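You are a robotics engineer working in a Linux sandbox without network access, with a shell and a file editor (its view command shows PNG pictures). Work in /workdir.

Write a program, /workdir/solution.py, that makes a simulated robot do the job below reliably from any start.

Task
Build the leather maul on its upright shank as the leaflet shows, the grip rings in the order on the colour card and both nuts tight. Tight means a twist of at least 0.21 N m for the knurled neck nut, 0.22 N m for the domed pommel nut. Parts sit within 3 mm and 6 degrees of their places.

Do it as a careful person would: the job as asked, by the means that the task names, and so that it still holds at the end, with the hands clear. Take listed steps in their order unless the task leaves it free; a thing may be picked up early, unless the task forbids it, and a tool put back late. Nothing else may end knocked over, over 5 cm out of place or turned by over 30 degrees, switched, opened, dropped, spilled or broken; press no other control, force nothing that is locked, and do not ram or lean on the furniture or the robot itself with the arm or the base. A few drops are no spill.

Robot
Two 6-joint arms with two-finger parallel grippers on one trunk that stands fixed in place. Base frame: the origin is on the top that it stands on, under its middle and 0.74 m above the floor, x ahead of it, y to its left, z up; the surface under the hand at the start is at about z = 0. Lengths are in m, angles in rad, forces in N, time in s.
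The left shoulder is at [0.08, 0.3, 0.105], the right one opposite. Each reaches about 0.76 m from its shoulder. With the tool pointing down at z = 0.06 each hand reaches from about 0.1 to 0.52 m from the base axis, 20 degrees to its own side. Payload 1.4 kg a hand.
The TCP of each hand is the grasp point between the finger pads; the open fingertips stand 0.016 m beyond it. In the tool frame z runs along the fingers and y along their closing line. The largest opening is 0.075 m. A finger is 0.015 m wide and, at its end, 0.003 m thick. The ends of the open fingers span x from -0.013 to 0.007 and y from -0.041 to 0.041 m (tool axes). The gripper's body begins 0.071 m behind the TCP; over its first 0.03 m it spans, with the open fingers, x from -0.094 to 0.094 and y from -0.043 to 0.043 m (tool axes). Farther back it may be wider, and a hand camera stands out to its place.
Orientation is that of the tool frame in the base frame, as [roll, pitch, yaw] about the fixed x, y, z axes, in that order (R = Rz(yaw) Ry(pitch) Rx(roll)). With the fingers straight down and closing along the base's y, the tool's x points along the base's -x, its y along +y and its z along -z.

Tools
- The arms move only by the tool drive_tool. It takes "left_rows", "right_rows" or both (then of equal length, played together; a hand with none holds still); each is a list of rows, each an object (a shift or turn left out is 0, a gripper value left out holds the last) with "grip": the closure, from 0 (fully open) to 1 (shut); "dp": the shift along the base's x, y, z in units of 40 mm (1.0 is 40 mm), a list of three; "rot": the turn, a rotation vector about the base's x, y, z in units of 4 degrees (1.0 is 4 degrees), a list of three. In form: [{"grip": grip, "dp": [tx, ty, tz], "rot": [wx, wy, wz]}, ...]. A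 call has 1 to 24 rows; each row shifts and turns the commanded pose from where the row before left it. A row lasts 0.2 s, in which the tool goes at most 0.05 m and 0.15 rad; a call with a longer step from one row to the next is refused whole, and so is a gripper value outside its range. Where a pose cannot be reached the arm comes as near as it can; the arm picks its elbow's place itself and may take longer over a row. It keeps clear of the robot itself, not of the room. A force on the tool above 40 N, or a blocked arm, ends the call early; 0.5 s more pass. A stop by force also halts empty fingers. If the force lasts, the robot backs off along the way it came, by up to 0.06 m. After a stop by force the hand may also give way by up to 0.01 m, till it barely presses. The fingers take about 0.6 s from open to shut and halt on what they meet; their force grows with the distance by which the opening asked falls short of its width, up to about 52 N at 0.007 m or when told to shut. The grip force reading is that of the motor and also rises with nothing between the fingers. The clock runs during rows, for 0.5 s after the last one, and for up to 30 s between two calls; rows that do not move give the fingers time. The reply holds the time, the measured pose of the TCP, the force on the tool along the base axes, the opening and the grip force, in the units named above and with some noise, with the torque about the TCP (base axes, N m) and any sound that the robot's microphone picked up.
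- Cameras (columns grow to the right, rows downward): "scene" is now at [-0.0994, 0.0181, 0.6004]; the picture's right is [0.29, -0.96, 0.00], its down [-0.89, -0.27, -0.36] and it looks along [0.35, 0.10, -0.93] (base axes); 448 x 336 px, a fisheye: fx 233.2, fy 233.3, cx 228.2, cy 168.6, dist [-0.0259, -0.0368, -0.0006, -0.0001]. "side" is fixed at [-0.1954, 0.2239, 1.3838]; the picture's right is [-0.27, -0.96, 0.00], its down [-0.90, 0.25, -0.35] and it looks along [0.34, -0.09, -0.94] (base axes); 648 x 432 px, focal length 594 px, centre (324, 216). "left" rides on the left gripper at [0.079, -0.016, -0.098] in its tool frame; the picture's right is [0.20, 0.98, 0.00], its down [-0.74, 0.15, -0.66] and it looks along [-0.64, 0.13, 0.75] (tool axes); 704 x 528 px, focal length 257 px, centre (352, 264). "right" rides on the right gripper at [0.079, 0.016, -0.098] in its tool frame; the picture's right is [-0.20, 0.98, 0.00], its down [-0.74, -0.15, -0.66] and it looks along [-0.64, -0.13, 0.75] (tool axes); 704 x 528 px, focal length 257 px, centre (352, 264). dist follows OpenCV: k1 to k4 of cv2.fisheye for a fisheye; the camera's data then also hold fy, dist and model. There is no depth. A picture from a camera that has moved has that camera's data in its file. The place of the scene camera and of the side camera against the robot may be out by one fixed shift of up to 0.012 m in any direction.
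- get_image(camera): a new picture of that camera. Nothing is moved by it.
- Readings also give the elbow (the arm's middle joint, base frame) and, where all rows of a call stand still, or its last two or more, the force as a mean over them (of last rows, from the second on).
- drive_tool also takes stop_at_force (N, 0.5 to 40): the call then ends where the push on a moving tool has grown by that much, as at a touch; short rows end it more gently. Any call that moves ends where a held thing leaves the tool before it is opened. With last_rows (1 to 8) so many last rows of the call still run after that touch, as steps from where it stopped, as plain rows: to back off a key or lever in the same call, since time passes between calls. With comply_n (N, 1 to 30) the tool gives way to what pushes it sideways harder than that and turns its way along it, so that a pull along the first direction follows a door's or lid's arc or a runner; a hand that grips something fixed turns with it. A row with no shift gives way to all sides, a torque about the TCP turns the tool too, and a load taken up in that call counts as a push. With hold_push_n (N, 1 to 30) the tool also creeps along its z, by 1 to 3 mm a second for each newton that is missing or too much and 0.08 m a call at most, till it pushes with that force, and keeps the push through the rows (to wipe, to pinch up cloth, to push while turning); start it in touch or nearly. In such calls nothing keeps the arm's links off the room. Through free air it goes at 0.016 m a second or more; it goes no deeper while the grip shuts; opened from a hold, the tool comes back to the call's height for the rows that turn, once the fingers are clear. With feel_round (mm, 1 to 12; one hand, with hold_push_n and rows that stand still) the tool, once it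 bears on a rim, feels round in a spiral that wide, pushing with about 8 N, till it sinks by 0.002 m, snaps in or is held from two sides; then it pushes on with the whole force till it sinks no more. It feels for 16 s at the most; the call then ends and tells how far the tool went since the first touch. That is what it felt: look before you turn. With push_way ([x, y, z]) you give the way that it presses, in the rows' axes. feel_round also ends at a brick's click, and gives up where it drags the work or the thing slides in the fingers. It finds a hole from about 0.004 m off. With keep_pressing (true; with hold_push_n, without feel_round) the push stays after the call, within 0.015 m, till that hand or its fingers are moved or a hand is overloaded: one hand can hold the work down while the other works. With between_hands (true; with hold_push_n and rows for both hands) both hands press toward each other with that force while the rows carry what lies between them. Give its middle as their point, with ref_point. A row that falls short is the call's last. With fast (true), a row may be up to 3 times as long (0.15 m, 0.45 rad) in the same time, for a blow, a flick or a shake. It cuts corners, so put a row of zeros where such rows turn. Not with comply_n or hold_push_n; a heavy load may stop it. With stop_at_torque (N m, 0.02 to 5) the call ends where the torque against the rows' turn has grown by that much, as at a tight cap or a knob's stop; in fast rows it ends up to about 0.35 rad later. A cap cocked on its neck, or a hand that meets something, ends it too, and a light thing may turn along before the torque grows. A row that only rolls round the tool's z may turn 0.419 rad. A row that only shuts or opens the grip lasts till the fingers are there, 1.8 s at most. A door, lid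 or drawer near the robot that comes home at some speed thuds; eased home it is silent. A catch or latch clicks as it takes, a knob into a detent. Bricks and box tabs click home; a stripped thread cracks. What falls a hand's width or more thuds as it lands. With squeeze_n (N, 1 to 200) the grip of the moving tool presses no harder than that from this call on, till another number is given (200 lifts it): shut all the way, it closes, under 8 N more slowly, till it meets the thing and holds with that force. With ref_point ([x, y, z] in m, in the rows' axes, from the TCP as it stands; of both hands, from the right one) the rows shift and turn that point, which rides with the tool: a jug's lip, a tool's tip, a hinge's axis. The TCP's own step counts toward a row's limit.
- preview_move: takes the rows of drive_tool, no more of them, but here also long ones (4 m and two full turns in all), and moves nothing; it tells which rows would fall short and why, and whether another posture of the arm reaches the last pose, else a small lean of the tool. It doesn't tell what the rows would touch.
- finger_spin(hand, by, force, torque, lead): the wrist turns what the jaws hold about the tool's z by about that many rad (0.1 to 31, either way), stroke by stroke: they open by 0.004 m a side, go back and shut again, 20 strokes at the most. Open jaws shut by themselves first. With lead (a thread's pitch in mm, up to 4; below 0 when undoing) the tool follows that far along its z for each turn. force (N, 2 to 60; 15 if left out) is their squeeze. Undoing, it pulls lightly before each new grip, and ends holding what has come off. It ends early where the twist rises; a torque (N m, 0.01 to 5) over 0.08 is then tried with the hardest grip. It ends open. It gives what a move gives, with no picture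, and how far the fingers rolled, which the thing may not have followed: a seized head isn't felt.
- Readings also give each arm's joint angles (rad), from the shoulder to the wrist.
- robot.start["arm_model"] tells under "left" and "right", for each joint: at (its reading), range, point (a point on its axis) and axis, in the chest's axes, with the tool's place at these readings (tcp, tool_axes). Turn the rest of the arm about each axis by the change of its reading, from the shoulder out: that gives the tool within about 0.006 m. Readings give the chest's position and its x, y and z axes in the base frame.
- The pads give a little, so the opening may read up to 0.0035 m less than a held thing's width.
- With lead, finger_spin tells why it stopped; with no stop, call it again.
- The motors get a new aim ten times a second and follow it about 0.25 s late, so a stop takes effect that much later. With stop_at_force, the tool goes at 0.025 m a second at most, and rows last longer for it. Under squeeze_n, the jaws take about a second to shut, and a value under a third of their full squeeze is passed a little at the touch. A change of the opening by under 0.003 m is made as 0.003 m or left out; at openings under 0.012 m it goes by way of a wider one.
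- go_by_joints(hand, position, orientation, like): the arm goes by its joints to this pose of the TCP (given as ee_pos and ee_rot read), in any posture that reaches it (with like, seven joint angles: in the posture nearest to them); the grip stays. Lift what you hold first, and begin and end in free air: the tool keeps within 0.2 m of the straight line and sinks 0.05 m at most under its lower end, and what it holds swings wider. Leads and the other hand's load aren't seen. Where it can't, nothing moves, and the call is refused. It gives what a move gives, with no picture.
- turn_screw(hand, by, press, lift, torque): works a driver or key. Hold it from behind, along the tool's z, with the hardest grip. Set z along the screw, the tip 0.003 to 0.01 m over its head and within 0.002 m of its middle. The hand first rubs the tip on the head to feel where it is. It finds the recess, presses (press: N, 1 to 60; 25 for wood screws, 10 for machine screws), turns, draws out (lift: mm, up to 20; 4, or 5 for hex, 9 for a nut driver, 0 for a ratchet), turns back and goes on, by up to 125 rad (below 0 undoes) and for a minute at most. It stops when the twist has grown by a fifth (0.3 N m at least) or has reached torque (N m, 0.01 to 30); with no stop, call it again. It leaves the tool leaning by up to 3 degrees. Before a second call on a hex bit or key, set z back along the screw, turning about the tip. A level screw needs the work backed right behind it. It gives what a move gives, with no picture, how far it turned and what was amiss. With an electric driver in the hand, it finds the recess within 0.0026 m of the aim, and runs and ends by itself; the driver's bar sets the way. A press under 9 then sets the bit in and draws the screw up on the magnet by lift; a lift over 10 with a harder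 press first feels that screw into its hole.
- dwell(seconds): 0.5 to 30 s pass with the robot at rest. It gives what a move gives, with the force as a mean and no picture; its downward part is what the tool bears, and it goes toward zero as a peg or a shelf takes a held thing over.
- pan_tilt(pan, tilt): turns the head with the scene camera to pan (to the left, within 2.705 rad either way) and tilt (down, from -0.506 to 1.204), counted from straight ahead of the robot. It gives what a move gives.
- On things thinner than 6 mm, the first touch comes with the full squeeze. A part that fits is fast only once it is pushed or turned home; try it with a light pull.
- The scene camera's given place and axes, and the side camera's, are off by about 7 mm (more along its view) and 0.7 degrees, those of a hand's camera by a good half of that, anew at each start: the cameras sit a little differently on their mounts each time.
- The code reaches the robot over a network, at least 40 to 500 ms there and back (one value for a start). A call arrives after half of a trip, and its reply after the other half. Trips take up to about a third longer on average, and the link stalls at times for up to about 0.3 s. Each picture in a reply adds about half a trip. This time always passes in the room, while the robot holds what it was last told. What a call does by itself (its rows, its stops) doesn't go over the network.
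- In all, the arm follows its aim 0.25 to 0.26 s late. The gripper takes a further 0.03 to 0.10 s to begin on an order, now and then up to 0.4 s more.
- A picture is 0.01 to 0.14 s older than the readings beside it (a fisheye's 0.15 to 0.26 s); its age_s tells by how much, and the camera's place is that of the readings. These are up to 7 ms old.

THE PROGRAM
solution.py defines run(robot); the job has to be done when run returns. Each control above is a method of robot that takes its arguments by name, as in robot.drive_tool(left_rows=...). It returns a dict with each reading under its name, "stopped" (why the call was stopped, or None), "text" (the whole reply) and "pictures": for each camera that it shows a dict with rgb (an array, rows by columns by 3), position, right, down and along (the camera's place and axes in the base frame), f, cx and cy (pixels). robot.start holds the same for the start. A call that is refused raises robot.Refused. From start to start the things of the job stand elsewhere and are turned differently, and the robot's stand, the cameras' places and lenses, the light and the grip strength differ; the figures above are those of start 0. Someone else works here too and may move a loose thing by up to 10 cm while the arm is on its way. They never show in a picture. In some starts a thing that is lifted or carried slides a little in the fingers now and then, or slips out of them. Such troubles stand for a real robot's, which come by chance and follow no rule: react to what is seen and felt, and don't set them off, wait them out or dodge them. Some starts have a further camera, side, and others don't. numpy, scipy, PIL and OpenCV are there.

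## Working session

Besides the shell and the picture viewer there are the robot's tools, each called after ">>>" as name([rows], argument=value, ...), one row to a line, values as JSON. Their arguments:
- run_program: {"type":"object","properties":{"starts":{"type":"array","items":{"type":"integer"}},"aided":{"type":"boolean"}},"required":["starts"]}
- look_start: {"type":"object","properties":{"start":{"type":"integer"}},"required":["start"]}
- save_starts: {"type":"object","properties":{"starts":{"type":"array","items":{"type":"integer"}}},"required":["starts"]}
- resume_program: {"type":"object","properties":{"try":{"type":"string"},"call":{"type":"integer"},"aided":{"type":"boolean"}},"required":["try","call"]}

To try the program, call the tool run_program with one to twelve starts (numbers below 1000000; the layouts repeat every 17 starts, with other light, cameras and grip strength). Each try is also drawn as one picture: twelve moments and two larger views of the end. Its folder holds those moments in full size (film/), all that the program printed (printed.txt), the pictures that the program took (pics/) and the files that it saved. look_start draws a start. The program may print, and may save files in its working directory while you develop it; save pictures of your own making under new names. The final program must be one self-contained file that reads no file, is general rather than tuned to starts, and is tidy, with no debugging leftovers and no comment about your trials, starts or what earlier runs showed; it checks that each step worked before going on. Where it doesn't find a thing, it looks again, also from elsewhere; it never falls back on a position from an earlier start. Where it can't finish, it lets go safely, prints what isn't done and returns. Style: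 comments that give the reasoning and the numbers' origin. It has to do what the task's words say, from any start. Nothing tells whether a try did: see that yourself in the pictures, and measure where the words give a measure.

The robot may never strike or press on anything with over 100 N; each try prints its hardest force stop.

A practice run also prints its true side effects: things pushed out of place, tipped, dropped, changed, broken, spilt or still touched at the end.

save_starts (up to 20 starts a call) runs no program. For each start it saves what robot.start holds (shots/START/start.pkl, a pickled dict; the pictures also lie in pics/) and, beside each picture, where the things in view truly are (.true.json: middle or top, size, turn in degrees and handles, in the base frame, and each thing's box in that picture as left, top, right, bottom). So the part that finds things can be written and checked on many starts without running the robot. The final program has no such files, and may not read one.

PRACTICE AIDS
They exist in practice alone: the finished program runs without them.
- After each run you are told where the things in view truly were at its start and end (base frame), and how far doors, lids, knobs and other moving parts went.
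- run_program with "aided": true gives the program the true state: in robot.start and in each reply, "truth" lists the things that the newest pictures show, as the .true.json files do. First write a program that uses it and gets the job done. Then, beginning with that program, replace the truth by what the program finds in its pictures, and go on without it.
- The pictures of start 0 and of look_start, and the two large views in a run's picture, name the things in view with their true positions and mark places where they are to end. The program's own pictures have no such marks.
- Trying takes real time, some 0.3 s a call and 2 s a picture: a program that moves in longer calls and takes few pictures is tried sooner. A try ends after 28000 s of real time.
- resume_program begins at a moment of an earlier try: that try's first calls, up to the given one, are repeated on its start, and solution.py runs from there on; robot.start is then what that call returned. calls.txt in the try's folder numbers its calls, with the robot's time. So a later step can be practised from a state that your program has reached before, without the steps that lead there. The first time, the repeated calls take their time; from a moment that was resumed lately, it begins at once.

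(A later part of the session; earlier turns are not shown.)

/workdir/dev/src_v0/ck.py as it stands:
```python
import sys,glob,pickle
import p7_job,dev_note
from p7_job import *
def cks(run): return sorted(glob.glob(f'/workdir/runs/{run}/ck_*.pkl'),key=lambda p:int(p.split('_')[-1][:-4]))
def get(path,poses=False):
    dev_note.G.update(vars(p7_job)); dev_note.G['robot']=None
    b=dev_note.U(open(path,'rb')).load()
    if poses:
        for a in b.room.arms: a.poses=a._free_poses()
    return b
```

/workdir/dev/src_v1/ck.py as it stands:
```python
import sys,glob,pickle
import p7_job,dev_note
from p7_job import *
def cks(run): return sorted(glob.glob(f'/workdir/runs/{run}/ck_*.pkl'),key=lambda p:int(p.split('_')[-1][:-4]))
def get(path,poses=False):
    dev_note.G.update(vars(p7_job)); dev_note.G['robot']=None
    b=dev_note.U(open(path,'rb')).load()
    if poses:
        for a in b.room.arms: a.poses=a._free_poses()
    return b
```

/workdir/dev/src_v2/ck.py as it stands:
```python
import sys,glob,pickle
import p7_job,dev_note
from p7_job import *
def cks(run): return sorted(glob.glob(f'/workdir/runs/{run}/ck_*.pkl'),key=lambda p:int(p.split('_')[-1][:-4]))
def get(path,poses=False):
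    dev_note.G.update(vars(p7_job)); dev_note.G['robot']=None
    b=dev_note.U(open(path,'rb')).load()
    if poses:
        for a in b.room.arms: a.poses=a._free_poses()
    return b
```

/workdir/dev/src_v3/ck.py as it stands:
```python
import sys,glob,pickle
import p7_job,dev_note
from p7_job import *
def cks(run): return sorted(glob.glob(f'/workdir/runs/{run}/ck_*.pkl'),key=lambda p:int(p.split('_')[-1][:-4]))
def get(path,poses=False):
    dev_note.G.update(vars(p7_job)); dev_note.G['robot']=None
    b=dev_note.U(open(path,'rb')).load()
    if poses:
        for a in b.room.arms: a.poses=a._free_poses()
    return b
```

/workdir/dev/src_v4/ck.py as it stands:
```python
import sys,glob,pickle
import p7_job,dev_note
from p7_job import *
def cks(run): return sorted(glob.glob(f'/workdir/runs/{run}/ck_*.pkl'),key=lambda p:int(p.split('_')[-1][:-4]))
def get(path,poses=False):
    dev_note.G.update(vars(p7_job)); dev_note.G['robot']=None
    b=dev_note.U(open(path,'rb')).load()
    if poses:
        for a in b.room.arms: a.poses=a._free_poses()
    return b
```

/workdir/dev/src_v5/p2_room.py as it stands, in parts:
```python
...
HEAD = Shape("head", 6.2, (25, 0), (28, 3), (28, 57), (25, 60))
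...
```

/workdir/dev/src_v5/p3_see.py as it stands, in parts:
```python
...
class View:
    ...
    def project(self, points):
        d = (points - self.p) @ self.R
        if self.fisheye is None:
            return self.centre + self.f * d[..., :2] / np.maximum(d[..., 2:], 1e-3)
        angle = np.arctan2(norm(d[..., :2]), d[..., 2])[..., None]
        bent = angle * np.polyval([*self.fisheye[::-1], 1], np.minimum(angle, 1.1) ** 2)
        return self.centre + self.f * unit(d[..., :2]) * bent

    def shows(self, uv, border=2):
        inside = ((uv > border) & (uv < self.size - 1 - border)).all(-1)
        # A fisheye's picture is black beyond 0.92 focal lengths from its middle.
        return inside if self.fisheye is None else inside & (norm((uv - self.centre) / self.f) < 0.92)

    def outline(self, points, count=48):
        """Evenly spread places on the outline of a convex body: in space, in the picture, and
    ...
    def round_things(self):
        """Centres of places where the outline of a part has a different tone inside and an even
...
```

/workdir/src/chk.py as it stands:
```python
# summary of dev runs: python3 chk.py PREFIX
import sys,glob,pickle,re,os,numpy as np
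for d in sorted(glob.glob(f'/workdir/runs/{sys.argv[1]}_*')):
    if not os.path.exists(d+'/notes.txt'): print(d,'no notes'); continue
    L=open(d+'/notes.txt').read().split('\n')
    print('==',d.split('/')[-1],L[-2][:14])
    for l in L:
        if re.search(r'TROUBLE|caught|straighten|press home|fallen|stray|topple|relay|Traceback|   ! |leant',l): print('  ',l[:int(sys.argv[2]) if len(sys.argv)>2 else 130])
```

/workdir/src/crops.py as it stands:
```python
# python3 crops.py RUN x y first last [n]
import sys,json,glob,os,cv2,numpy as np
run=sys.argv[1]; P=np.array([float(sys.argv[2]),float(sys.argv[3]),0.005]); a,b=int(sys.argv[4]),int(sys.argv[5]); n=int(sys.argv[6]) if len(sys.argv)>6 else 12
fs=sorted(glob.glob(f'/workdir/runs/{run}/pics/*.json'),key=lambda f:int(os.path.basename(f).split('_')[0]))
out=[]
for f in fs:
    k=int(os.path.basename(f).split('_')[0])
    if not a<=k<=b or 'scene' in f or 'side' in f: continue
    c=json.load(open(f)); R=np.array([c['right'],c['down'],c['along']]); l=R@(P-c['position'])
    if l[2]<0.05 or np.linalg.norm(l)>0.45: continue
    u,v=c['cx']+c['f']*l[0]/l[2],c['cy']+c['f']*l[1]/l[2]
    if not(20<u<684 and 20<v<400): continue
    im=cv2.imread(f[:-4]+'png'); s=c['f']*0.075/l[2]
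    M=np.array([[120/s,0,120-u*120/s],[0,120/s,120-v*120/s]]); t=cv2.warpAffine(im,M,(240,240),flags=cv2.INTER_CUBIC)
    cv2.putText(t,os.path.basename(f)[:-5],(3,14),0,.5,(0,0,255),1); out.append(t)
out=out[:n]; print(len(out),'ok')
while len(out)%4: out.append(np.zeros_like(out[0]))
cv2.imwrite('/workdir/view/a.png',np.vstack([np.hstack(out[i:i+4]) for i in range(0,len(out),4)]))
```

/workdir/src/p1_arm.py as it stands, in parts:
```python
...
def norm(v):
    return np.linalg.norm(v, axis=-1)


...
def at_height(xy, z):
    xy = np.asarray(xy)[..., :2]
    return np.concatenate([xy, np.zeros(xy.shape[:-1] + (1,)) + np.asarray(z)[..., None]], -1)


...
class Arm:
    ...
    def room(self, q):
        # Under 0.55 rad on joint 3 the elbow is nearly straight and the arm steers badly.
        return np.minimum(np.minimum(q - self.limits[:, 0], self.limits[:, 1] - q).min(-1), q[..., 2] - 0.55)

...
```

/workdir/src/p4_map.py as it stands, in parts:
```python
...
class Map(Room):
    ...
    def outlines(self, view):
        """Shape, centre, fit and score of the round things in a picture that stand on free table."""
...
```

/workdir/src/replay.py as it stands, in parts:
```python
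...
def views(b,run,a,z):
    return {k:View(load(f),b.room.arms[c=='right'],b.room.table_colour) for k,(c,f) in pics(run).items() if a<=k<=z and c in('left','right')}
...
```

>>> run_program(starts=[199,200,201,202,203,204], aided=true)

```text
start 199: the program ran to its end; ended at 2047 s after 1107 calls; force stops 0; side effects: none; picture: runs/048_start199/film.png
truly, at the start (base frame, m): maul head middle [0.377, 0.168, 0.03], turned 76.0 degrees; wide brass washer middle [0.263, 0.327, 0.004], turned -28.0 degrees; leather grip ring middle [0.138, -0.323, 0.005], turned 166.0 degrees; leather grip ring middle [0.258, 0.092, 0.005], turned -47.0 degrees; leather grip ring middle [0.15, -0.083, 0.005], turned -26.0 degrees; leather grip ring middle [0.348, -0.114, 0.005], turned -39.0 degrees; leather grip ring middle [0.465, 0.166, 0.005], turned -109.0 degrees; leather grip ring middle [0.533, 0.093, 0.005], turned -179.0 degrees; leather grip ring middle [0.14, 0.195, 0.005], turned -62.0 degrees; leather grip ring middle [0.384, -0.206, 0.005], turned 47.0 degrees; leather grip ring middle [0.425, 0.072, 0.005], turned 155.0 degrees; small brass washer middle [0.281, -0.128, 0.004], turned 41.0 degrees; knurled neck nut middle [0.208, 0.15, 0.007], turned -16.0 degrees; domed pommel nut middle [0.181, 0.069, 0.011], turned -71.0 degrees; leaflet middle [0.578, -0.242, 0.133], turned -88.0 degrees; colour card middle [0.612, 0.227, 0.068], turned -87.0 degrees
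truly, at the end (base frame, m): maul head middle [0.33, 0.009, 0.05], turned 49.0 degrees; wide brass washer middle [0.329, 0.01, 0.084], turned -92.0 degrees; leather grip ring middle [0.33, 0.01, 0.157], turned -145.0 degrees; leather grip ring middle [0.33, 0.009, 0.177], turned -51.0 degrees; leather grip ring middle [0.33, 0.01, 0.127], turned 7.0 degrees; leather grip ring middle [0.33, 0.01, 0.107], turned -25.0 degrees; leather grip ring middle [0.33, 0.009, 0.147], turned -140.0 degrees; leather grip ring middle [0.33, 0.01, 0.137], turned 84.0 degrees; leather grip ring middle [0.33, 0.01, 0.167], turned 163.0 degrees; leather grip ring middle [0.33, 0.009, 0.117], turned 79.0 degrees; leather grip ring middle [0.33, 0.01, 0.187], turned 136.0 degrees; small brass washer middle [0.33, 0.01, 0.195], turned 53.0 degrees; knurled neck nut middle [0.33, 0.01, 0.095], turned -54.0 degrees; domed pommel nut middle [0.33, 0.01, 0.21], turned -111.0 degrees; maul shank middle [0.33, 0.01, 0.11], turned -91.0 degrees; leaflet middle [0.578, -0.242, 0.133], turned -88.0 degrees
Trying again: the neck nut does not get tight.
Trying again: the left arm was stopped (injected: the held thing left the tool).
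Trying again: the ring is not on the shank.
Trying again: the fingers did not close on the ring.
Trying again: the right arm was stopped (injected: the held thing left the tool).
end [2046.4, 1107] 121 990

start 200: the program ran to its end; ended at 1857 s after 1082 calls; force stops 0; side effects: none; picture: runs/048_start200/film.png
truly, at the start (base frame, m): maul head middle [0.162, 0.131, 0.03], turned 25.0 degrees; wide brass washer middle [0.464, -0.106, 0.004], turned 34.0 degrees; leather grip ring middle [0.139, -0.161, 0.005], turned -13.0 degrees; leather grip ring middle [0.235, -0.15, 0.005], turned -99.0 degrees; leather grip ring middle [0.402, -0.566, 0.005], turned -133.0 degrees; leather grip ring middle [0.176, -0.218, 0.005], turned -178.0 degrees; leather grip ring middle [0.409, 0.17, 0.005], turned -16.0 degrees; leather grip ring middle [0.352, -0.083, 0.005], turned -70.0 degrees; leather grip ring middle [0.197, 0.023, 0.005], turned -164.0 degrees; leather grip ring middle [0.442, -0.195, 0.005], turned -32.0 degrees; leather grip ring middle [0.369, -0.333, 0.005], turned -118.0 degrees; small brass washer middle [0.333, -0.501, 0.004], turned 174.0 degrees; knurled neck nut middle [0.225, -0.559, 0.007], turned 157.0 degrees; domed pommel nut middle [0.297, -0.337, 0.011], turned -22.0 degrees; maul shank middle [0.33, -0.19, 0.11], turned -90.0 degrees; leaflet middle [0.555, -0.499, 0.133], turned -95.0 degrees
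truly, at the end (base frame, m): maul head middle [0.33, -0.19, 0.05], turned -38.0 degrees; wide brass washer middle [0.329, -0.19, 0.084], turned 59.0 degrees; leather grip ring middle [0.33, -0.19, 0.137], turned -80.0 degrees; leather grip ring middle [0.33, -0.19, 0.117], turned -77.0 degrees; leather grip ring middle [0.33, -0.19, 0.127], turned -73.0 degrees; leather grip ring middle [0.33, -0.19, 0.157], turned -110.0 degrees; leather grip ring middle [0.33, -0.19, 0.147], turned -50.0 degrees; leather grip ring middle [0.33, -0.19, 0.107], turned -15.0 degrees; leather grip ring middle [0.33, -0.19, 0.167], turned 147.0 degrees; leather grip ring middle [0.33, -0.19, 0.177], turned -76.0 degrees; leather grip ring middle [0.33, -0.19, 0.187], turned -90.0 degrees; small brass washer middle [0.33, -0.19, 0.195], turned -135.0 degrees; knurled neck nut middle [0.33, -0.19, 0.095], turned -142.0 degrees; domed pommel nut middle [0.33, -0.19, 0.21], turned 4.0 degrees; maul shank middle [0.33, -0.19, 0.11], turned -91.0 degrees; leaflet middle [0.555, -0.499, 0.133], turned -95.0 degrees
Trying again: the right arm was stopped (injected: the held thing left the tool).
Trying again: the right arm was stopped (injected: the held thing left the tool).
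Trying again: the right arm was stopped (injected: the held thing left the tool).
Trying again: the ring is no longer where it was.
Trying again: the ring is no longer where it was.
Trying again: the fingers did not close on the ring.
Trying again: the right arm was stopped (injected: the held thing left the tool).
Trying again: the right arm was stopped (injected: the held thing left the tool).
Trying again: the small washer is out of reach.
Trying again: the right arm was stopped (injected: the held thing left the tool).
end [1857.1, 1082] 137 954

start 201: the program ran to its end; ended at 1193 s after 569 calls; force stops 0; side effects: none; picture: runs/048_start201/film.png
truly, at the start (base frame, m): maul head middle [0.334, 0.575, 0.03], turned -81.0 degrees; wide brass washer middle [0.137, 0.498, 0.004], turned -81.0 degrees; leather grip ring middle [0.275, 0.111, 0.005], turned 138.0 degrees; leather grip ring middle [0.194, 0.195, 0.005], turned 104.0 degrees; leather grip ring middle [0.234, 0.021, 0.005], turned -177.0 degrees; leather grip ring middle [0.426, 0.491, 0.005], turned 120.0 degrees; leather grip ring middle [0.285, 0.319, 0.005], turned -43.0 degrees; leather grip ring middle [0.435, 0.334, 0.005], turned 91.0 degrees; leather grip ring middle [0.413, 0.122, 0.005], turned -151.0 degrees; leather grip ring middle [0.265, -0.039, 0.005], turned -40.0 degrees; leather grip ring middle [0.513, 0.249, 0.005], turned -86.0 degrees; small brass washer middle [0.371, -0.005, 0.004], turned 151.0 degrees; knurled neck nut middle [0.145, 0.046, 0.007], turned -118.0 degrees; domed pommel nut middle [0.35, 0.06, 0.011], turned 166.0 degrees; maul shank middle [0.33, 0.21, 0.11], turned -90.0 degrees; colour card middle [0.622, 0.416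, 0.068], turned -102.0 degrees
truly, at the end (base frame, m): maul head middle [0.334, 0.575, 0.03], turned -81.0 degrees; wide brass washer middle [0.137, 0.498, 0.004], turned -81.0 degrees; leather grip ring middle [0.275, 0.111, 0.005], turned 138.0 degrees; leather grip ring middle [0.194, 0.195, 0.005], turned 104.0 degrees; leather grip ring middle [0.234, 0.021, 0.005], turned -177.0 degrees; leather grip ring middle [0.426, 0.491, 0.005], turned 120.0 degrees; leather grip ring middle [0.285, 0.319, 0.005], turned -43.0 degrees; leather grip ring middle [0.435, 0.334, 0.005], turned 91.0 degrees; leather grip ring middle [0.413, 0.122, 0.005], turned -151.0 degrees; leather grip ring middle [0.265, -0.039, 0.005], turned -40.0 degrees; leather grip ring middle [0.513, 0.249, 0.005], turned -86.0 degrees; small brass washer middle [0.371, -0.005, 0.004], turned 151.0 degrees; knurled neck nut middle [0.145, 0.046, 0.007], turned -118.0 degrees; domed pommel nut middle [0.35, 0.06, 0.011], turned 166.0 degrees; maul shank middle [0.33, 0.21, 0.11], turned -90.0 degrees
Trying again: the head is no longer where it was.
Trying again: the head is no longer where it was.
Trying again: the head is out of reach.
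Trying again: the head is no longer where it was.
Trying again: the head is no longer where it was.
Trying again: the head is no longer where it was.
Trying again: the head is no longer where it was.
Trying again: the head is no longer where it was.
Trying again: the head is no longer where it was.
Trying again: the head is no longer where it was.
Trying again: the head is no longer where it was.
Trying again: the head is no longer where it was.
Trying again: the head is no longer where it was.
Trying again: the head is no longer where it was.
Trying again: the head is no longer where it was.
Trying again: the head is no longer where it was.
Trying again: the head is no longer where it was.
Stopped: the head could not be put on. Not done: head, wide washer, neck nut, ring, ring, ring, ring, ring, ring, ring, ring, ring, small washer, pommel nut.
end [1193.1, 569] 184 465

start 202: the program ran to its end; ended at 1858 s after 1000 calls; force stops 0; side effects: none; picture: runs/048_start202/film.png
truly, at the start (base frame, m): maul head middle [0.231, 0.21, 0.03], turned 108.0 degrees; wide brass washer middle [0.464, 0.119, 0.004], turned -30.0 degrees; leather grip ring middle [0.167, -0.007, 0.005], turned 128.0 degrees; leather grip ring middle [0.44, -0.037, 0.005], turned 5.0 degrees; leather grip ring middle [0.246, -0.262, 0.005], turned -122.0 degrees; leather grip ring middle [0.387, 0.157, 0.005], turned -128.0 degrees; leather grip ring middle [0.373, 0.313, 0.005], turned 167.0 degrees; leather grip ring middle [0.224, -0.093, 0.005], turned -162.0 degrees; leather grip ring middle [0.219, 0.095, 0.005], turned -29.0 degrees; leather grip ring middle [0.302, -0.102, 0.005], turned 98.0 degrees; leather grip ring middle [0.39, -0.125, 0.005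], turned -160.0 degrees; small brass washer middle [0.356, -0.225, 0.004], turned -47.0 degrees; knurled neck nut middle [0.311, -0.165, 0.007], turned -178.0 degrees; domed pommel nut middle [0.251, -0.182, 0.011], turned -158.0 degrees; colour card middle [0.579, 0.253, 0.068], turned -85.0 degrees; leaflet middle [0.599, -0.24, 0.133], turned -90.0 degrees
truly, at the end (base frame, m): maul head middle [0.33, 0.01, 0.05], turned 83.0 degrees; wide brass washer middle [0.33, 0.01, 0.084], turned -87.0 degrees; leather grip ring middle [0.329, 0.01, 0.107], turned 150.0 degrees; leather grip ring middle [0.33, 0.011, 0.177], turned 26.0 degrees; leather grip ring middle [0.33, 0.011, 0.167], turned -102.0 degrees; leather grip ring middle [0.33, 0.01, 0.137], turned -152.0 degrees; leather grip ring middle [0.33, 0.01, 0.147], turned 117.0 degrees; leather grip ring middle [0.33, 0.01, 0.157], turned -144.0 degrees; leather grip ring middle [0.33, 0.01, 0.127], turned -28.0 degrees; leather grip ring middle [0.33, 0.01, 0.117], turned 97.0 degrees; leather grip ring middle [0.33, 0.011, 0.187], turned -179.0 degrees; small brass washer middle [0.33, 0.011, 0.195], turned -15.0 degrees; knurled neck nut middle [0.33, 0.01, 0.095], turned -109.0 degrees; domed pommel nut middle [0.33, 0.01, 0.21], turned -154.0 degrees; maul shank middle [0.33, 0.01, 0.11], turned -91.0 degrees
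Trying again: the fingers did not close on the wide washer.
Trying again: the right arm was stopped (injected: the held thing left the tool).
Trying again: the left arm was stopped (injected: the held thing left the tool).
Trying again: the neck nut is no longer where it was.
Trying again: the left arm was stopped (injected: the held thing left the tool).
Trying again: the left arm was stopped (injected: the held thing left the tool).
Trying again: the left arm was stopped (injected: the held thing left the tool).
end [1858.3, 1000] 122 970

start 203: the program ran to its end; ended at 2621 s after 1254 calls; force stops 0; side effects: none; picture: runs/048_start203/film.png
truly, at the start (base frame, m): maul head middle [0.142, 0.083, 0.03], turned 40.0 degrees; wide brass washer middle [0.389, 0.019, 0.004], turned -51.0 degrees; leather grip ring middle [0.409, -0.365, 0.005], turned 28.0 degrees; leather grip ring middle [0.313, 0.195, 0.005], turned -167.0 degrees; leather grip ring middle [0.293, -0.433, 0.005], turned 78.0 degrees; leather grip ring middle [0.234, 0.093, 0.005], turned -127.0 degrees; leather grip ring middle [0.304, -0.004, 0.005], turned -169.0 degrees; leather grip ring middle [0.154, -0.37, 0.005], turned 29.0 degrees; leather grip ring middle [0.407, 0.117, 0.005], turned -51.0 degrees; leather grip ring middle [0.248, -0.047, 0.005], turned -175.0 degrees; leather grip ring middle [0.441, -0.075, 0.005], turned -21.0 degrees; small brass washer middle [0.15, -0.222, 0.004], turned 87.0 degrees; knurled neck nut middle [0.25, -0.332, 0.007], turned -109.0 degrees; domed pommel nut middle [0.27, -0.505, 0.011], turned 19.0 degrees; leaflet middle [0.549, -0.39, 0.133], turned -90.0 degrees; maul shank middle [0.28, -0.14, 0.11],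 turned -90.0 degrees
truly, at the end (base frame, m): maul head middle [0.28, -0.14, 0.05], turned -23.0 degrees; wide brass washer middle [0.28, -0.14, 0.084], turned -113.0 degrees; leather grip ring middle [0.28, -0.14, 0.137], turned 65.0 degrees; leather grip ring middle [0.28, -0.14, 0.177], turned 153.0 degrees; leather grip ring middle [0.28, -0.14, 0.167], turned 139.0 degrees; leather grip ring middle [0.28, -0.14, 0.107], turned -135.0 degrees; leather grip ring middle [0.28, -0.14, 0.147], turned -135.0 degrees; leather grip ring middle [0.28, -0.14, 0.157], turned -166.0 degrees; leather grip ring middle [0.28, -0.14, 0.127], turned -39.0 degrees; leather grip ring middle [0.279, -0.14, 0.117], turned -165.0 degrees; leather grip ring middle [0.28, -0.14, 0.187], turned -44.0 degrees; small brass washer middle [0.28, -0.14, 0.195], turned 135.0 degrees; knurled neck nut middle [0.28, -0.14, 0.095], turned -69.0 degrees; domed pommel nut middle [0.28, -0.14, 0.21], turned 2.0 degrees; maul shank middle [0.28, -0.14, 0.11], turned -91.0 degrees; leaflet middle [0.549, -0.39, 0.133], turned -90.0 degrees
Trying again: the right arm was stopped (injected: the held thing left the tool).
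Trying again: the right arm was stopped (injected: the held thing left the tool).
Trying again: the fingers did not close on the ring.
Trying again: the left arm was stopped (injected: the held thing left the tool).
Trying again: the left arm was stopped (injected: the held thing left the tool).
Trying again: the left arm was stopped (injected: the held thing left the tool).
Trying again: the ring is not on the shank.
Trying again: the right arm was stopped (injected: the held thing left the tool).
Trying again: the right arm was stopped (injected: the held thing left the tool).
Trying again: the right arm was stopped (injected: the held thing left the tool).
end [2621.2, 1254] 173 1309

start 204: the program ran to its end; ended at 8562 s after 3251 calls; force stops 0; side effects: none; picture: runs/048_start204/film.png
truly, at the start (base frame, m): maul head middle [0.38, 0.026, 0.03], turned 109.0 degrees; wide brass washer middle [0.238, 0.388, 0.004], turned 100.0 degrees; leather grip ring middle [0.274, -0.277, 0.005], turned 88.0 degrees; leather grip ring middle [0.303, 0.229, 0.005], turned -41.0 degrees; leather grip ring middle [0.251, -0.084, 0.005], turned 87.0 degrees; leather grip ring middle [0.48, 0.016, 0.005], turned 152.0 degrees; leather grip ring middle [0.252, 0.16, 0.005], turned 106.0 degrees; leather grip ring middle [0.024, -0.145, 0.005], turned 115.0 degrees; leather grip ring middle [0.133, 0.181, 0.005], turned 146.0 degrees; leather grip ring middle [0.248, -0.142, 0.005], turned -154.0 degrees; leather grip ring middle [0.375, 0.152, 0.005], turned -72.0 degrees; small brass washer middle [0.141, -0.277, 0.004], turned -141.0 degrees; knurled neck nut middle [0.275, -0.212, 0.007], turned -41.0 degrees; domed pommel nut middle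 [0.154, 0.087, 0.011], turned 161.0 degrees; colour card middle [0.473, 0.358, 0.068], turned -107.0 degrees; leaflet middle [0.521, -0.262, 0.133], turned -91.0 degrees
truly, at the end (base frame, m): maul head middle [0.28, 0.059, 0.05], turned 93.0 degrees; wide brass washer middle [0.28, 0.06, 0.084], turned -109.0 degrees; leather grip ring middle [0.28, 0.06, 0.107], turned 120.0 degrees; leather grip ring middle [0.303, 0.229, 0.005], turned -41.0 degrees; leather grip ring middle [0.27, 0.006, 0.013], turned 96.0 degrees; leather grip ring middle [0.28, 0.06, 0.137], turned 94.0 degrees; leather grip ring middle [0.279, 0.06, 0.147], turned 122.0 degrees; leather grip ring middle [-0.052, -0.104, 0.005], turned 116.0 degrees; leather grip ring middle [0.28, 0.06, 0.127], turned 124.0 degrees; leather grip ring middle [0.28, 0.06, 0.117], turned -156.0 degrees; leather grip ring middle [0.375, 0.152, 0.005], turned -72.0 degrees; small brass washer middle [0.141, -0.277, 0.004], turned -141.0 degrees; knurled neck nut middle [0.28, 0.06, 0.095], turned -41.0 degrees; domed pommel nut middle [0.154, 0.087, 0.011], turned 161.0 degrees; colour card middle [0.473, 0.358, 0.068], turned -107.0 degrees; leaflet middle [0.523, -0.261, 0.133], turned -90.0 degrees
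Trying again: the left arm was stopped (injected: the held thing left the tool).
Trying again: the right arm was stopped (injected: the held thing left the tool).
Trying again: the right arm was stopped (injected: the held thing left the tool).
Trying again: the ring is not on the shank.
Trying again: the left arm was stopped (injected: the held thing left the tool).
Trying again: the right arm was stopped (injected: the held thing left the tool).
Trying again: the fingers did not close on the ring.
Trying again: the right arm finds no free way.
Trying again: the right arm finds no free way.
Trying again: the right arm finds no free way.
Trying again: the right arm finds no free way.
Trying again: the right arm finds no free way.
Trying again: the right arm finds no free way.
Trying again: the right arm finds no free way.
Trying again: the right arm finds no free way.
Trying again: the right arm finds no free way.
Trying again: the right arm finds no free way.
Trying again: the right arm finds no free way.
Trying again: the right arm finds no free way.
Trying again: the right arm finds no free way.
Trying again: the right arm finds no free way.
Trying again: the right arm finds no free way.
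Trying again: the right arm finds no free way.
Trying again: the right arm finds no free way.
Stopped: the ring could not be put on. Not done: ring, ring, ring, ring, small washer, pommel nut.
end [8561.8, 3251] 896 3290
```

```bash
cd /workdir/src; head -70 ../runs/048_start201/notes.txt | cut -c1-170 | grep -v "scan\|refined\|card" ; sed -i 's/0.005\]); a,b/0.005+0.025*(len(sys.argv)>7)]); a,b/' crops.py; python3 crops.py 048_start201 0.334 0.575 1 200 12 head
```

```text
[12s #9] fixtures [(np.float64(0.9), array([0.34, 0.2 ]), 0), (np.float64(0.61), array([0.63, 0.42]), -8), (np.float64(0.66), array([ 0.6 , -0.04]), 0)]
[99s #46] fingers [2, 2]
[104s #48] checkpoint 0
[104s #48] assigned [ 0. 10.  5.  3.  3.  2.  1.  4.  2.  1.  4.  3.  1.  1.]
[104s #48] plan 0 head [0.33 0.57] 0.982 left
[107s #51] TROUBLE the head is no longer where it was
[107s #51] checkpoint 0
[112s #54] assign [25. 10.  5.  3.  3.  2.  1.  4.  2.  1.  4.  3.  1.  1.]
[115s #56] assign [25. 10.  5.  3.  3.  2.  1.  4.  2.  1.  4.  3.  1.  1.]
[121s #58] assigned [ 0. 10.  5.  2.  3.  2.  9.  4.  2.  1.  4.  3.  1.  1.]
[121s #58] plan 0 head [0.33 0.57] 0.945 left
[125s #61] TROUBLE the head is no longer where it was
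[125s #61] checkpoint 0
[131s #64] assign [25. 10.  5.  2.  3.  2.  9.  4.  3.  1.  4.  3.  1.  1.]
[134s #66] assign [25. 10.  5.  2.  3.  2.  9.  4.  3.  1.  4.  3.  1.  1.]
[140s #68] assign [25. 10.  5.  2.  3.  2.  9.  4.  3.  1.  4.  3.  1.  1.]
[153s #75] assign [25.  8.  5.  2.  3.  2.  9.  4.  2.  1.  3.  3.  1.  1.]
[164s #79] assign [25.  8.  5.  2.  3.  2.  9.  4.  2.  1.  3.  3.  1.  1.]
[167s #81] assign [25.  8.  5.  2.  3.  2.  9.  4.  2.  1.  3.  3.  1.  1.]
[175s #84] assign [25.  8.  4.  2.  3.  2.  9.  4.  2.  1.  3.  3.  1.  1.]
[184s #87] assign [25.  8.  4.  2.  3.  2.  5.  4.  3.  1.  3.  2.  1.  1.]
[187s #89] assign [25.  8.  4.  2.  3.  2.  5.  4.  3.  1.  3.  2.  1.  1.]
[198s #93] assign [25.  8.  4.  2.  3.  2.  5.  4.  3.  1.  3.  3.  1.  1.]
[210s #97] assign [25.  8.  4.  2.  3.  2.  5.  4.  3.  1.  3.  3.  1.  1.]
[227s #109] assign [25.  8.  4.  2.  3.  2.  5.  4.  3.  1.  3.  3.  1.  1.]
[238s #113] assign [25.  8.  4.  2.  3.  2.  5.  4.  3.  1.  3.  3.  1.  1.]
[248s #117] assign [25.  8.  4.  2.  3.  2.  5.  4.  3.  1.  3.  3.  1.  1.]
[251s #119] assign [25.  8.  4.  2.  3.  2.  5.  4.  3.  1.  3.  3.  1.  1.]
[263s #123] assign [25.  8.  3.  2.  3.  2.  5.  4.  3.  1.  3.  3.  1.  1.]
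[273s #127] assign [25.  8.  3.  2.  3.  2.  5.  4.  3.  1.  3.  3.  1.  1.]
[278s #129] assign [25.  8.  3.  2.  3.  2.  5.  4.  3.  1.  3.  3.  1.  1.]
[288s #133] assign [25.  8.  3.  2.  3.  2.  5.  4.  3.  1.  3.  3.  1.  1.]
12 ok
```

View /workdir/view/a.png

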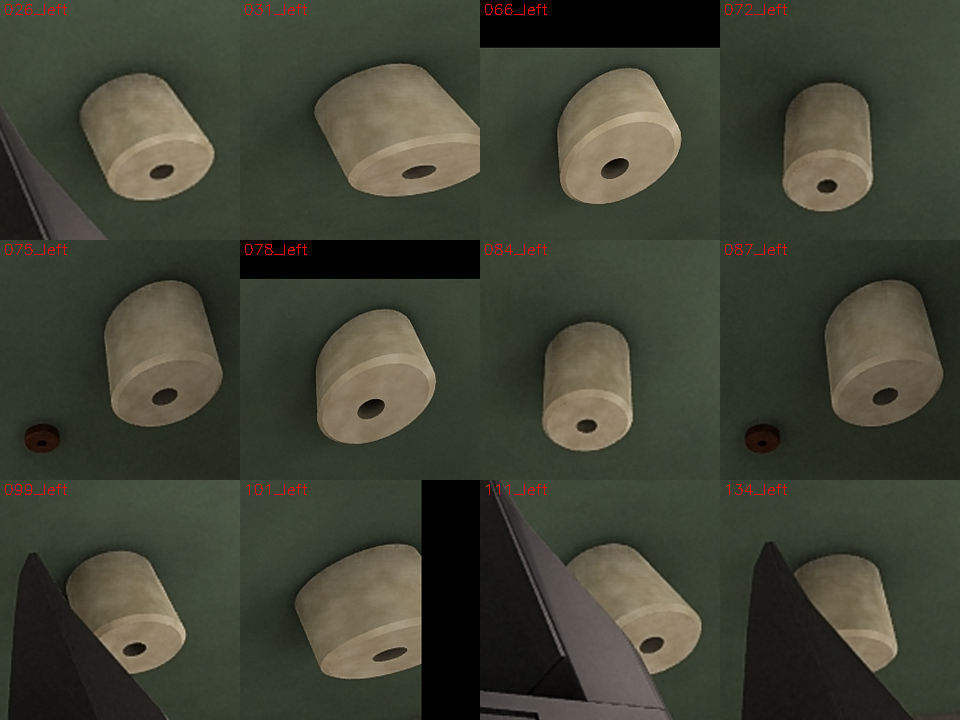

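```bash
cd /workdir/src; export OMP_NUM_THREADS=1; cat > t49.py <<'E'
from replay import *
from ck import get,cks
run='048_start201'
b=get(cks(run)[0]); room=b.room
th=[t for t in room.things if t.shape is HEAD][0]; print(th.xy,len(th.sightings))
np.set_printoptions(precision=3)
for k,v in views(b,run,20,102).items():
    c=at_height(th.xy,0.03)
    if not v.shows(v.project(c)) or (c-v.p)@v.R[:,2]<0.05: continue
    rt=[(round(float(s),2),z.name[:2],(1000*(p[:2]-th.xy)).round()) for s,z,p in v.round_things() if norm(p[:2]-th.xy)<0.04]
    ol=[(sh.name[:2],round(f,2)) for sh,c_,f,s in room.outlines(v) if norm(c_[:2]-th.xy)<0.03]
    cc,fit=v.fit(HEAD,c)
    print(k,round(norm(v.p-c),2),'uv',v.project(c).round(),rt,ol,'fit',round(fit,2),(1000*(cc-c)).round(),v.shows(v.outline(HEAD.points+cc)[1],0).all())
E
python3 t49.py 2>&1 | tail -22 | cut -c1-220
```

```text
[0.33 0.57] 1
26 0.36 uv [498. 265.] [] [] fit 0.98 [-6. -2.  3.] True
31 0.28 uv [623. 252.] [(0.6, 'he', array([-4.,  1.]))] [] fit 0.89 [-5. -2.  2.] False
41 0.77 uv [392. 305.] [] [] fit 0.79 [ 3. 25. -6.] True
43 0.67 uv [488. 304.] [] [] fit 0.26 [ 1. 16. -6.] True
46 0.71 uv [278. 291.] [] [] fit 0.15 [ -6. -34.   9.] True
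48 0.73 uv [591. 274.] [] [] fit 0.79 [-3. -8.  1.] True
51 0.58 uv [ 62. 299.] [] [] fit 0.82 [-2. -4.  0.] True
55 0.62 uv [663. 153.] [(0.59, 'he', array([-0.,  1.]))] [('he', np.float64(0.85))] fit 0.85 [-1. -2.  1.] True
66 0.22 uv [537. 106.] [] [] fit 0.9 [-4. -0.  3.] True
72 0.31 uv [388. 159.] [] [] fit 0.97 [-4. -2.  4.] True
75 0.26 uv [470. 147.] [(0.65, 'he', array([-0.,  1.]))] [('he', np.float64(0.97))] fit 0.96 [-5. -1.  3.] True
78 0.22 uv [532. 113.] [] [] fit 0.91 [-3. -2.  3.] True
84 0.31 uv [389. 160.] [] [] fit 0.96 [-3. -2.  4.] True
87 0.26 uv [471. 145.] [] [] fit 0.96 [-5. -0.  3.] True
94 0.7 uv [468. 301.] [] [] fit 0.25 [ 4. 22. -8.] True
99 0.29 uv [470. 276.] [] [] fit 0.75 [-3. -2.  3.] True
101 0.29 uv [653. 173.] [] [] fit 0.64 [-3. -3.  2.] False
```

```bash
cd /workdir/src; ls; wc -l p*; cat t49.py; python3 chk.py 048 | cut -c1-220 | head -60
```

```text
__pycache__
build.py
calls.py
chk.py
chk1.py
ck.py
collect.py
crops.py
data.py
dev_note.py
drops.py
dry.py
dumps.py
e1.py
e2.py
fix1.py
fix10.py
fix11.py
fix2.py
fix3.py
fix4.py
fix5.py
fix6.py
fix7.py
fix8.py
fix9.py
g4.py
g5.py
g6.py
guard.py
guard2.py
guard3.py
inject
moved.py
p0_head.txt
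p1_arm.py
p2_room.py
p3_see.py
p4_map.py
p5_move.py
p6_look.py
p7_job.py
replay.py
resume.py
sub.py
t1.py
t10.py
t11.py
t12.py
t13.py
t14.py
t15.py
t16.py
t17.py
t18.py
t19.py
t2.py
t20.py
t21.py
t22.py
t23.py
t24.py
t25.py
t26.py
t27.py
t27b.py
t28.py
t29.py
t3.py
t30.py
t31.py
t32.py
t33.py
t34.py
t35.py
t36.py
t37.py
t38.py
t39.py
t4.py
t40.py
t41.py
t42.py
t43.py
t44.py
t45.py
t46.py
t47.py
t48.py
t49.py
t5.py
t6.py
t7.py
t8.py
t9.py
takes.py
tr.py
unused.py
    13 p0_head.txt
   253 p1_arm.py
   163 p2_room.py
   333 p3_see.py
   328 p4_map.py
   181 p5_move.py
   226 p6_look.py
   780 p7_job.py
  2277 total
from replay import *
from ck import get,cks
run='048_start201'
b=get(cks(run)[0]); room=b.room
th=[t for t in room.things if t.shape is HEAD][0]; print(th.xy,len(th.sightings))
np.set_printoptions(precision=3)
for k,v in views(b,run,20,102).items():
    c=at_height(th.xy,0.03)
    if not v.shows(v.project(c)) or (c-v.p)@v.R[:,2]<0.05: continue
    rt=[(round(float(s),2),z.name[:2],(1000*(p[:2]-th.xy)).round()) for s,z,p in v.round_things() if norm(p[:2]-th.xy)<0.04]
    ol=[(sh.name[:2],round(f,2)) for sh,c_,f,s in room.outlines(v) if norm(c_[:2]-th.xy)<0.03]
    cc,fit=v.fit(HEAD,c)
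    print(k,round(norm(v.p-c),2),'uv',v.project(c).round(),rt,ol,'fit',round(fit,2),(1000*(cc-c)).round(),v.shows(v.outline(HEAD.points+cc)[1],0).all())
== 048_start199 [2040s #1104] 
   [669s #366] TROUBLE the neck nut does not get tight
   [912s #515]    ! drive_tool heard: thud
   [914s #516] TROUBLE the left arm was stopped (injected: the held thing left the tool)
   [944s #529] straighten 7.5
   [955s #532] straighten 7.5
   [966s #535] straighten 7.5
   [1008s #555] straighten 7.5
   [1020s #559] straighten 7.5
   [1030s #562] straighten 7.5
   [1051s #574] TROUBLE the ring is not on the shank
   [1100s #594] fallen 5 0.26 [0.35 0.06 0.01] [0. 0. 1.]
   [1100s #594] relay [0.35 0.06] [0.32 0.14] [ 44.06 -35.    45.4  -35.  ]
   [1121s #602] TROUBLE the fingers did not close on the ring
   [1175s #630] caught [-0.55  0.42 61.12] 7.29 [ 0.2 -0.3  2.2]
   [1178s #632] caught [ 0.26 -0.27 60.8 ] 8.043 [-1.3 -1.6  1.3]
   [1211s #649] straighten 7.5
   [1223s #653] straighten 7.5
   [1234s #657] straighten 7.5
   [1306s #700] relay [ 0.14 -0.32] [ 0.22 -0.34] [-43.38 -35.   -91.03 -35.  ]
   [1442s #774] TROUBLE the right arm was stopped (injected: the held thing left the tool)
== 048_start200 [1853s #1079] 
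   [184s #94] caught [ 1.41  0.17 76.43] 7.676 [-2.6  0.3  2.6]
   [220s #115] straighten 7.6
   [230s #118] straighten 7.4
   [241s #121] straighten 7.6
   [762s #427]    ! drive_tool heard: thud
   [764s #428] TROUBLE the right arm was stopped (injected: the held thing left the tool)
   [912s #527] TROUBLE the right arm was stopped (injected: the held thing left the tool)
   [942s #544] TROUBLE the right arm was stopped (injected: the held thing left the tool)
   [975s #561] fallen 5 0.84 [ 0.22 -0.17  0.01] [0. 0. 1.]
   [982s #566] TROUBLE the ring is no longer where it was
   [997s #575] TROUBLE the ring is no longer where it was
   [1034s #592] fallen 5 0.253 [ 0.28 -0.15  0.01] [0. 0. 1.]
   [1034s #592] relay [ 0.28 -0.15] [ 0.32 -0.06] [111.51 -28.   126.72 -28.  ]
   [1047s #599] TROUBLE the fingers did not close on the ring
   [1354s #792] TROUBLE the right arm was stopped (injected: the held thing left the tool)
   [1384s #809] TROUBLE the right arm was stopped (injected: the held thing left the tool)
   [1411s #825] fallen 5 0.425 [ 0.47 -0.34  0.02] [-0.87  0.5   0.  ]
   [1411s #825] TROUBLE the small washer is out of reach
   [1434s #838] TROUBLE the right arm was stopped (injected: the held thing left the tool)
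   [1460s #854] fallen 5 0.808 [ 0.34 -0.33  0.  ] [0. 0. 1.]
== 048_start201 [1188s #566] S
   [107s #51] TROUBLE the head is no longer where it was
   [125s #61] TROUBLE the head is no longer where it was
   [347s #161] stray 0.504 [0.56 0.48]
   [366s #172] fallen 5 0.198 [0.6  0.48 0.03] [0.26 0.97 0.  ]
   [366s #172] TROUBLE the head is out of reach
   [385s #182] TROUBLE the head is no longer where it was
   [419s #200] fallen 5 0.854 [0.33 0.57 0.03] [0. 0. 1.]
   [424s #203] TROUBLE the head is no longer where it was
   [650s #301] stray 0.59 [0.54 0.34]
   [672s #313] fallen 5 0.177 [0.57 0.35 0.03] [0.26 0.97 0.  ]
   [672s #313] topple left [0.57 0.35 0.03] [0.26 0.97 0.  ] [0.59 0.4  0.04] [0.57 0.32 0.04]
   [718s #337] TROUBLE the head is no longer where it was
   [891s #411] TROUBLE the head is no longer where it was
   [927s #429] fallen 5 0.898 [0.33 0.57 0.03] [0. 0. 1.]
   [932s #432] TROUBLE the head is no longer where it was
   [950s #442] TROUBLE the head is no longer where it was
   [985s #460] fallen 5 0.908 [0.33 0.57 0.03] [0. 0. 1.]
```

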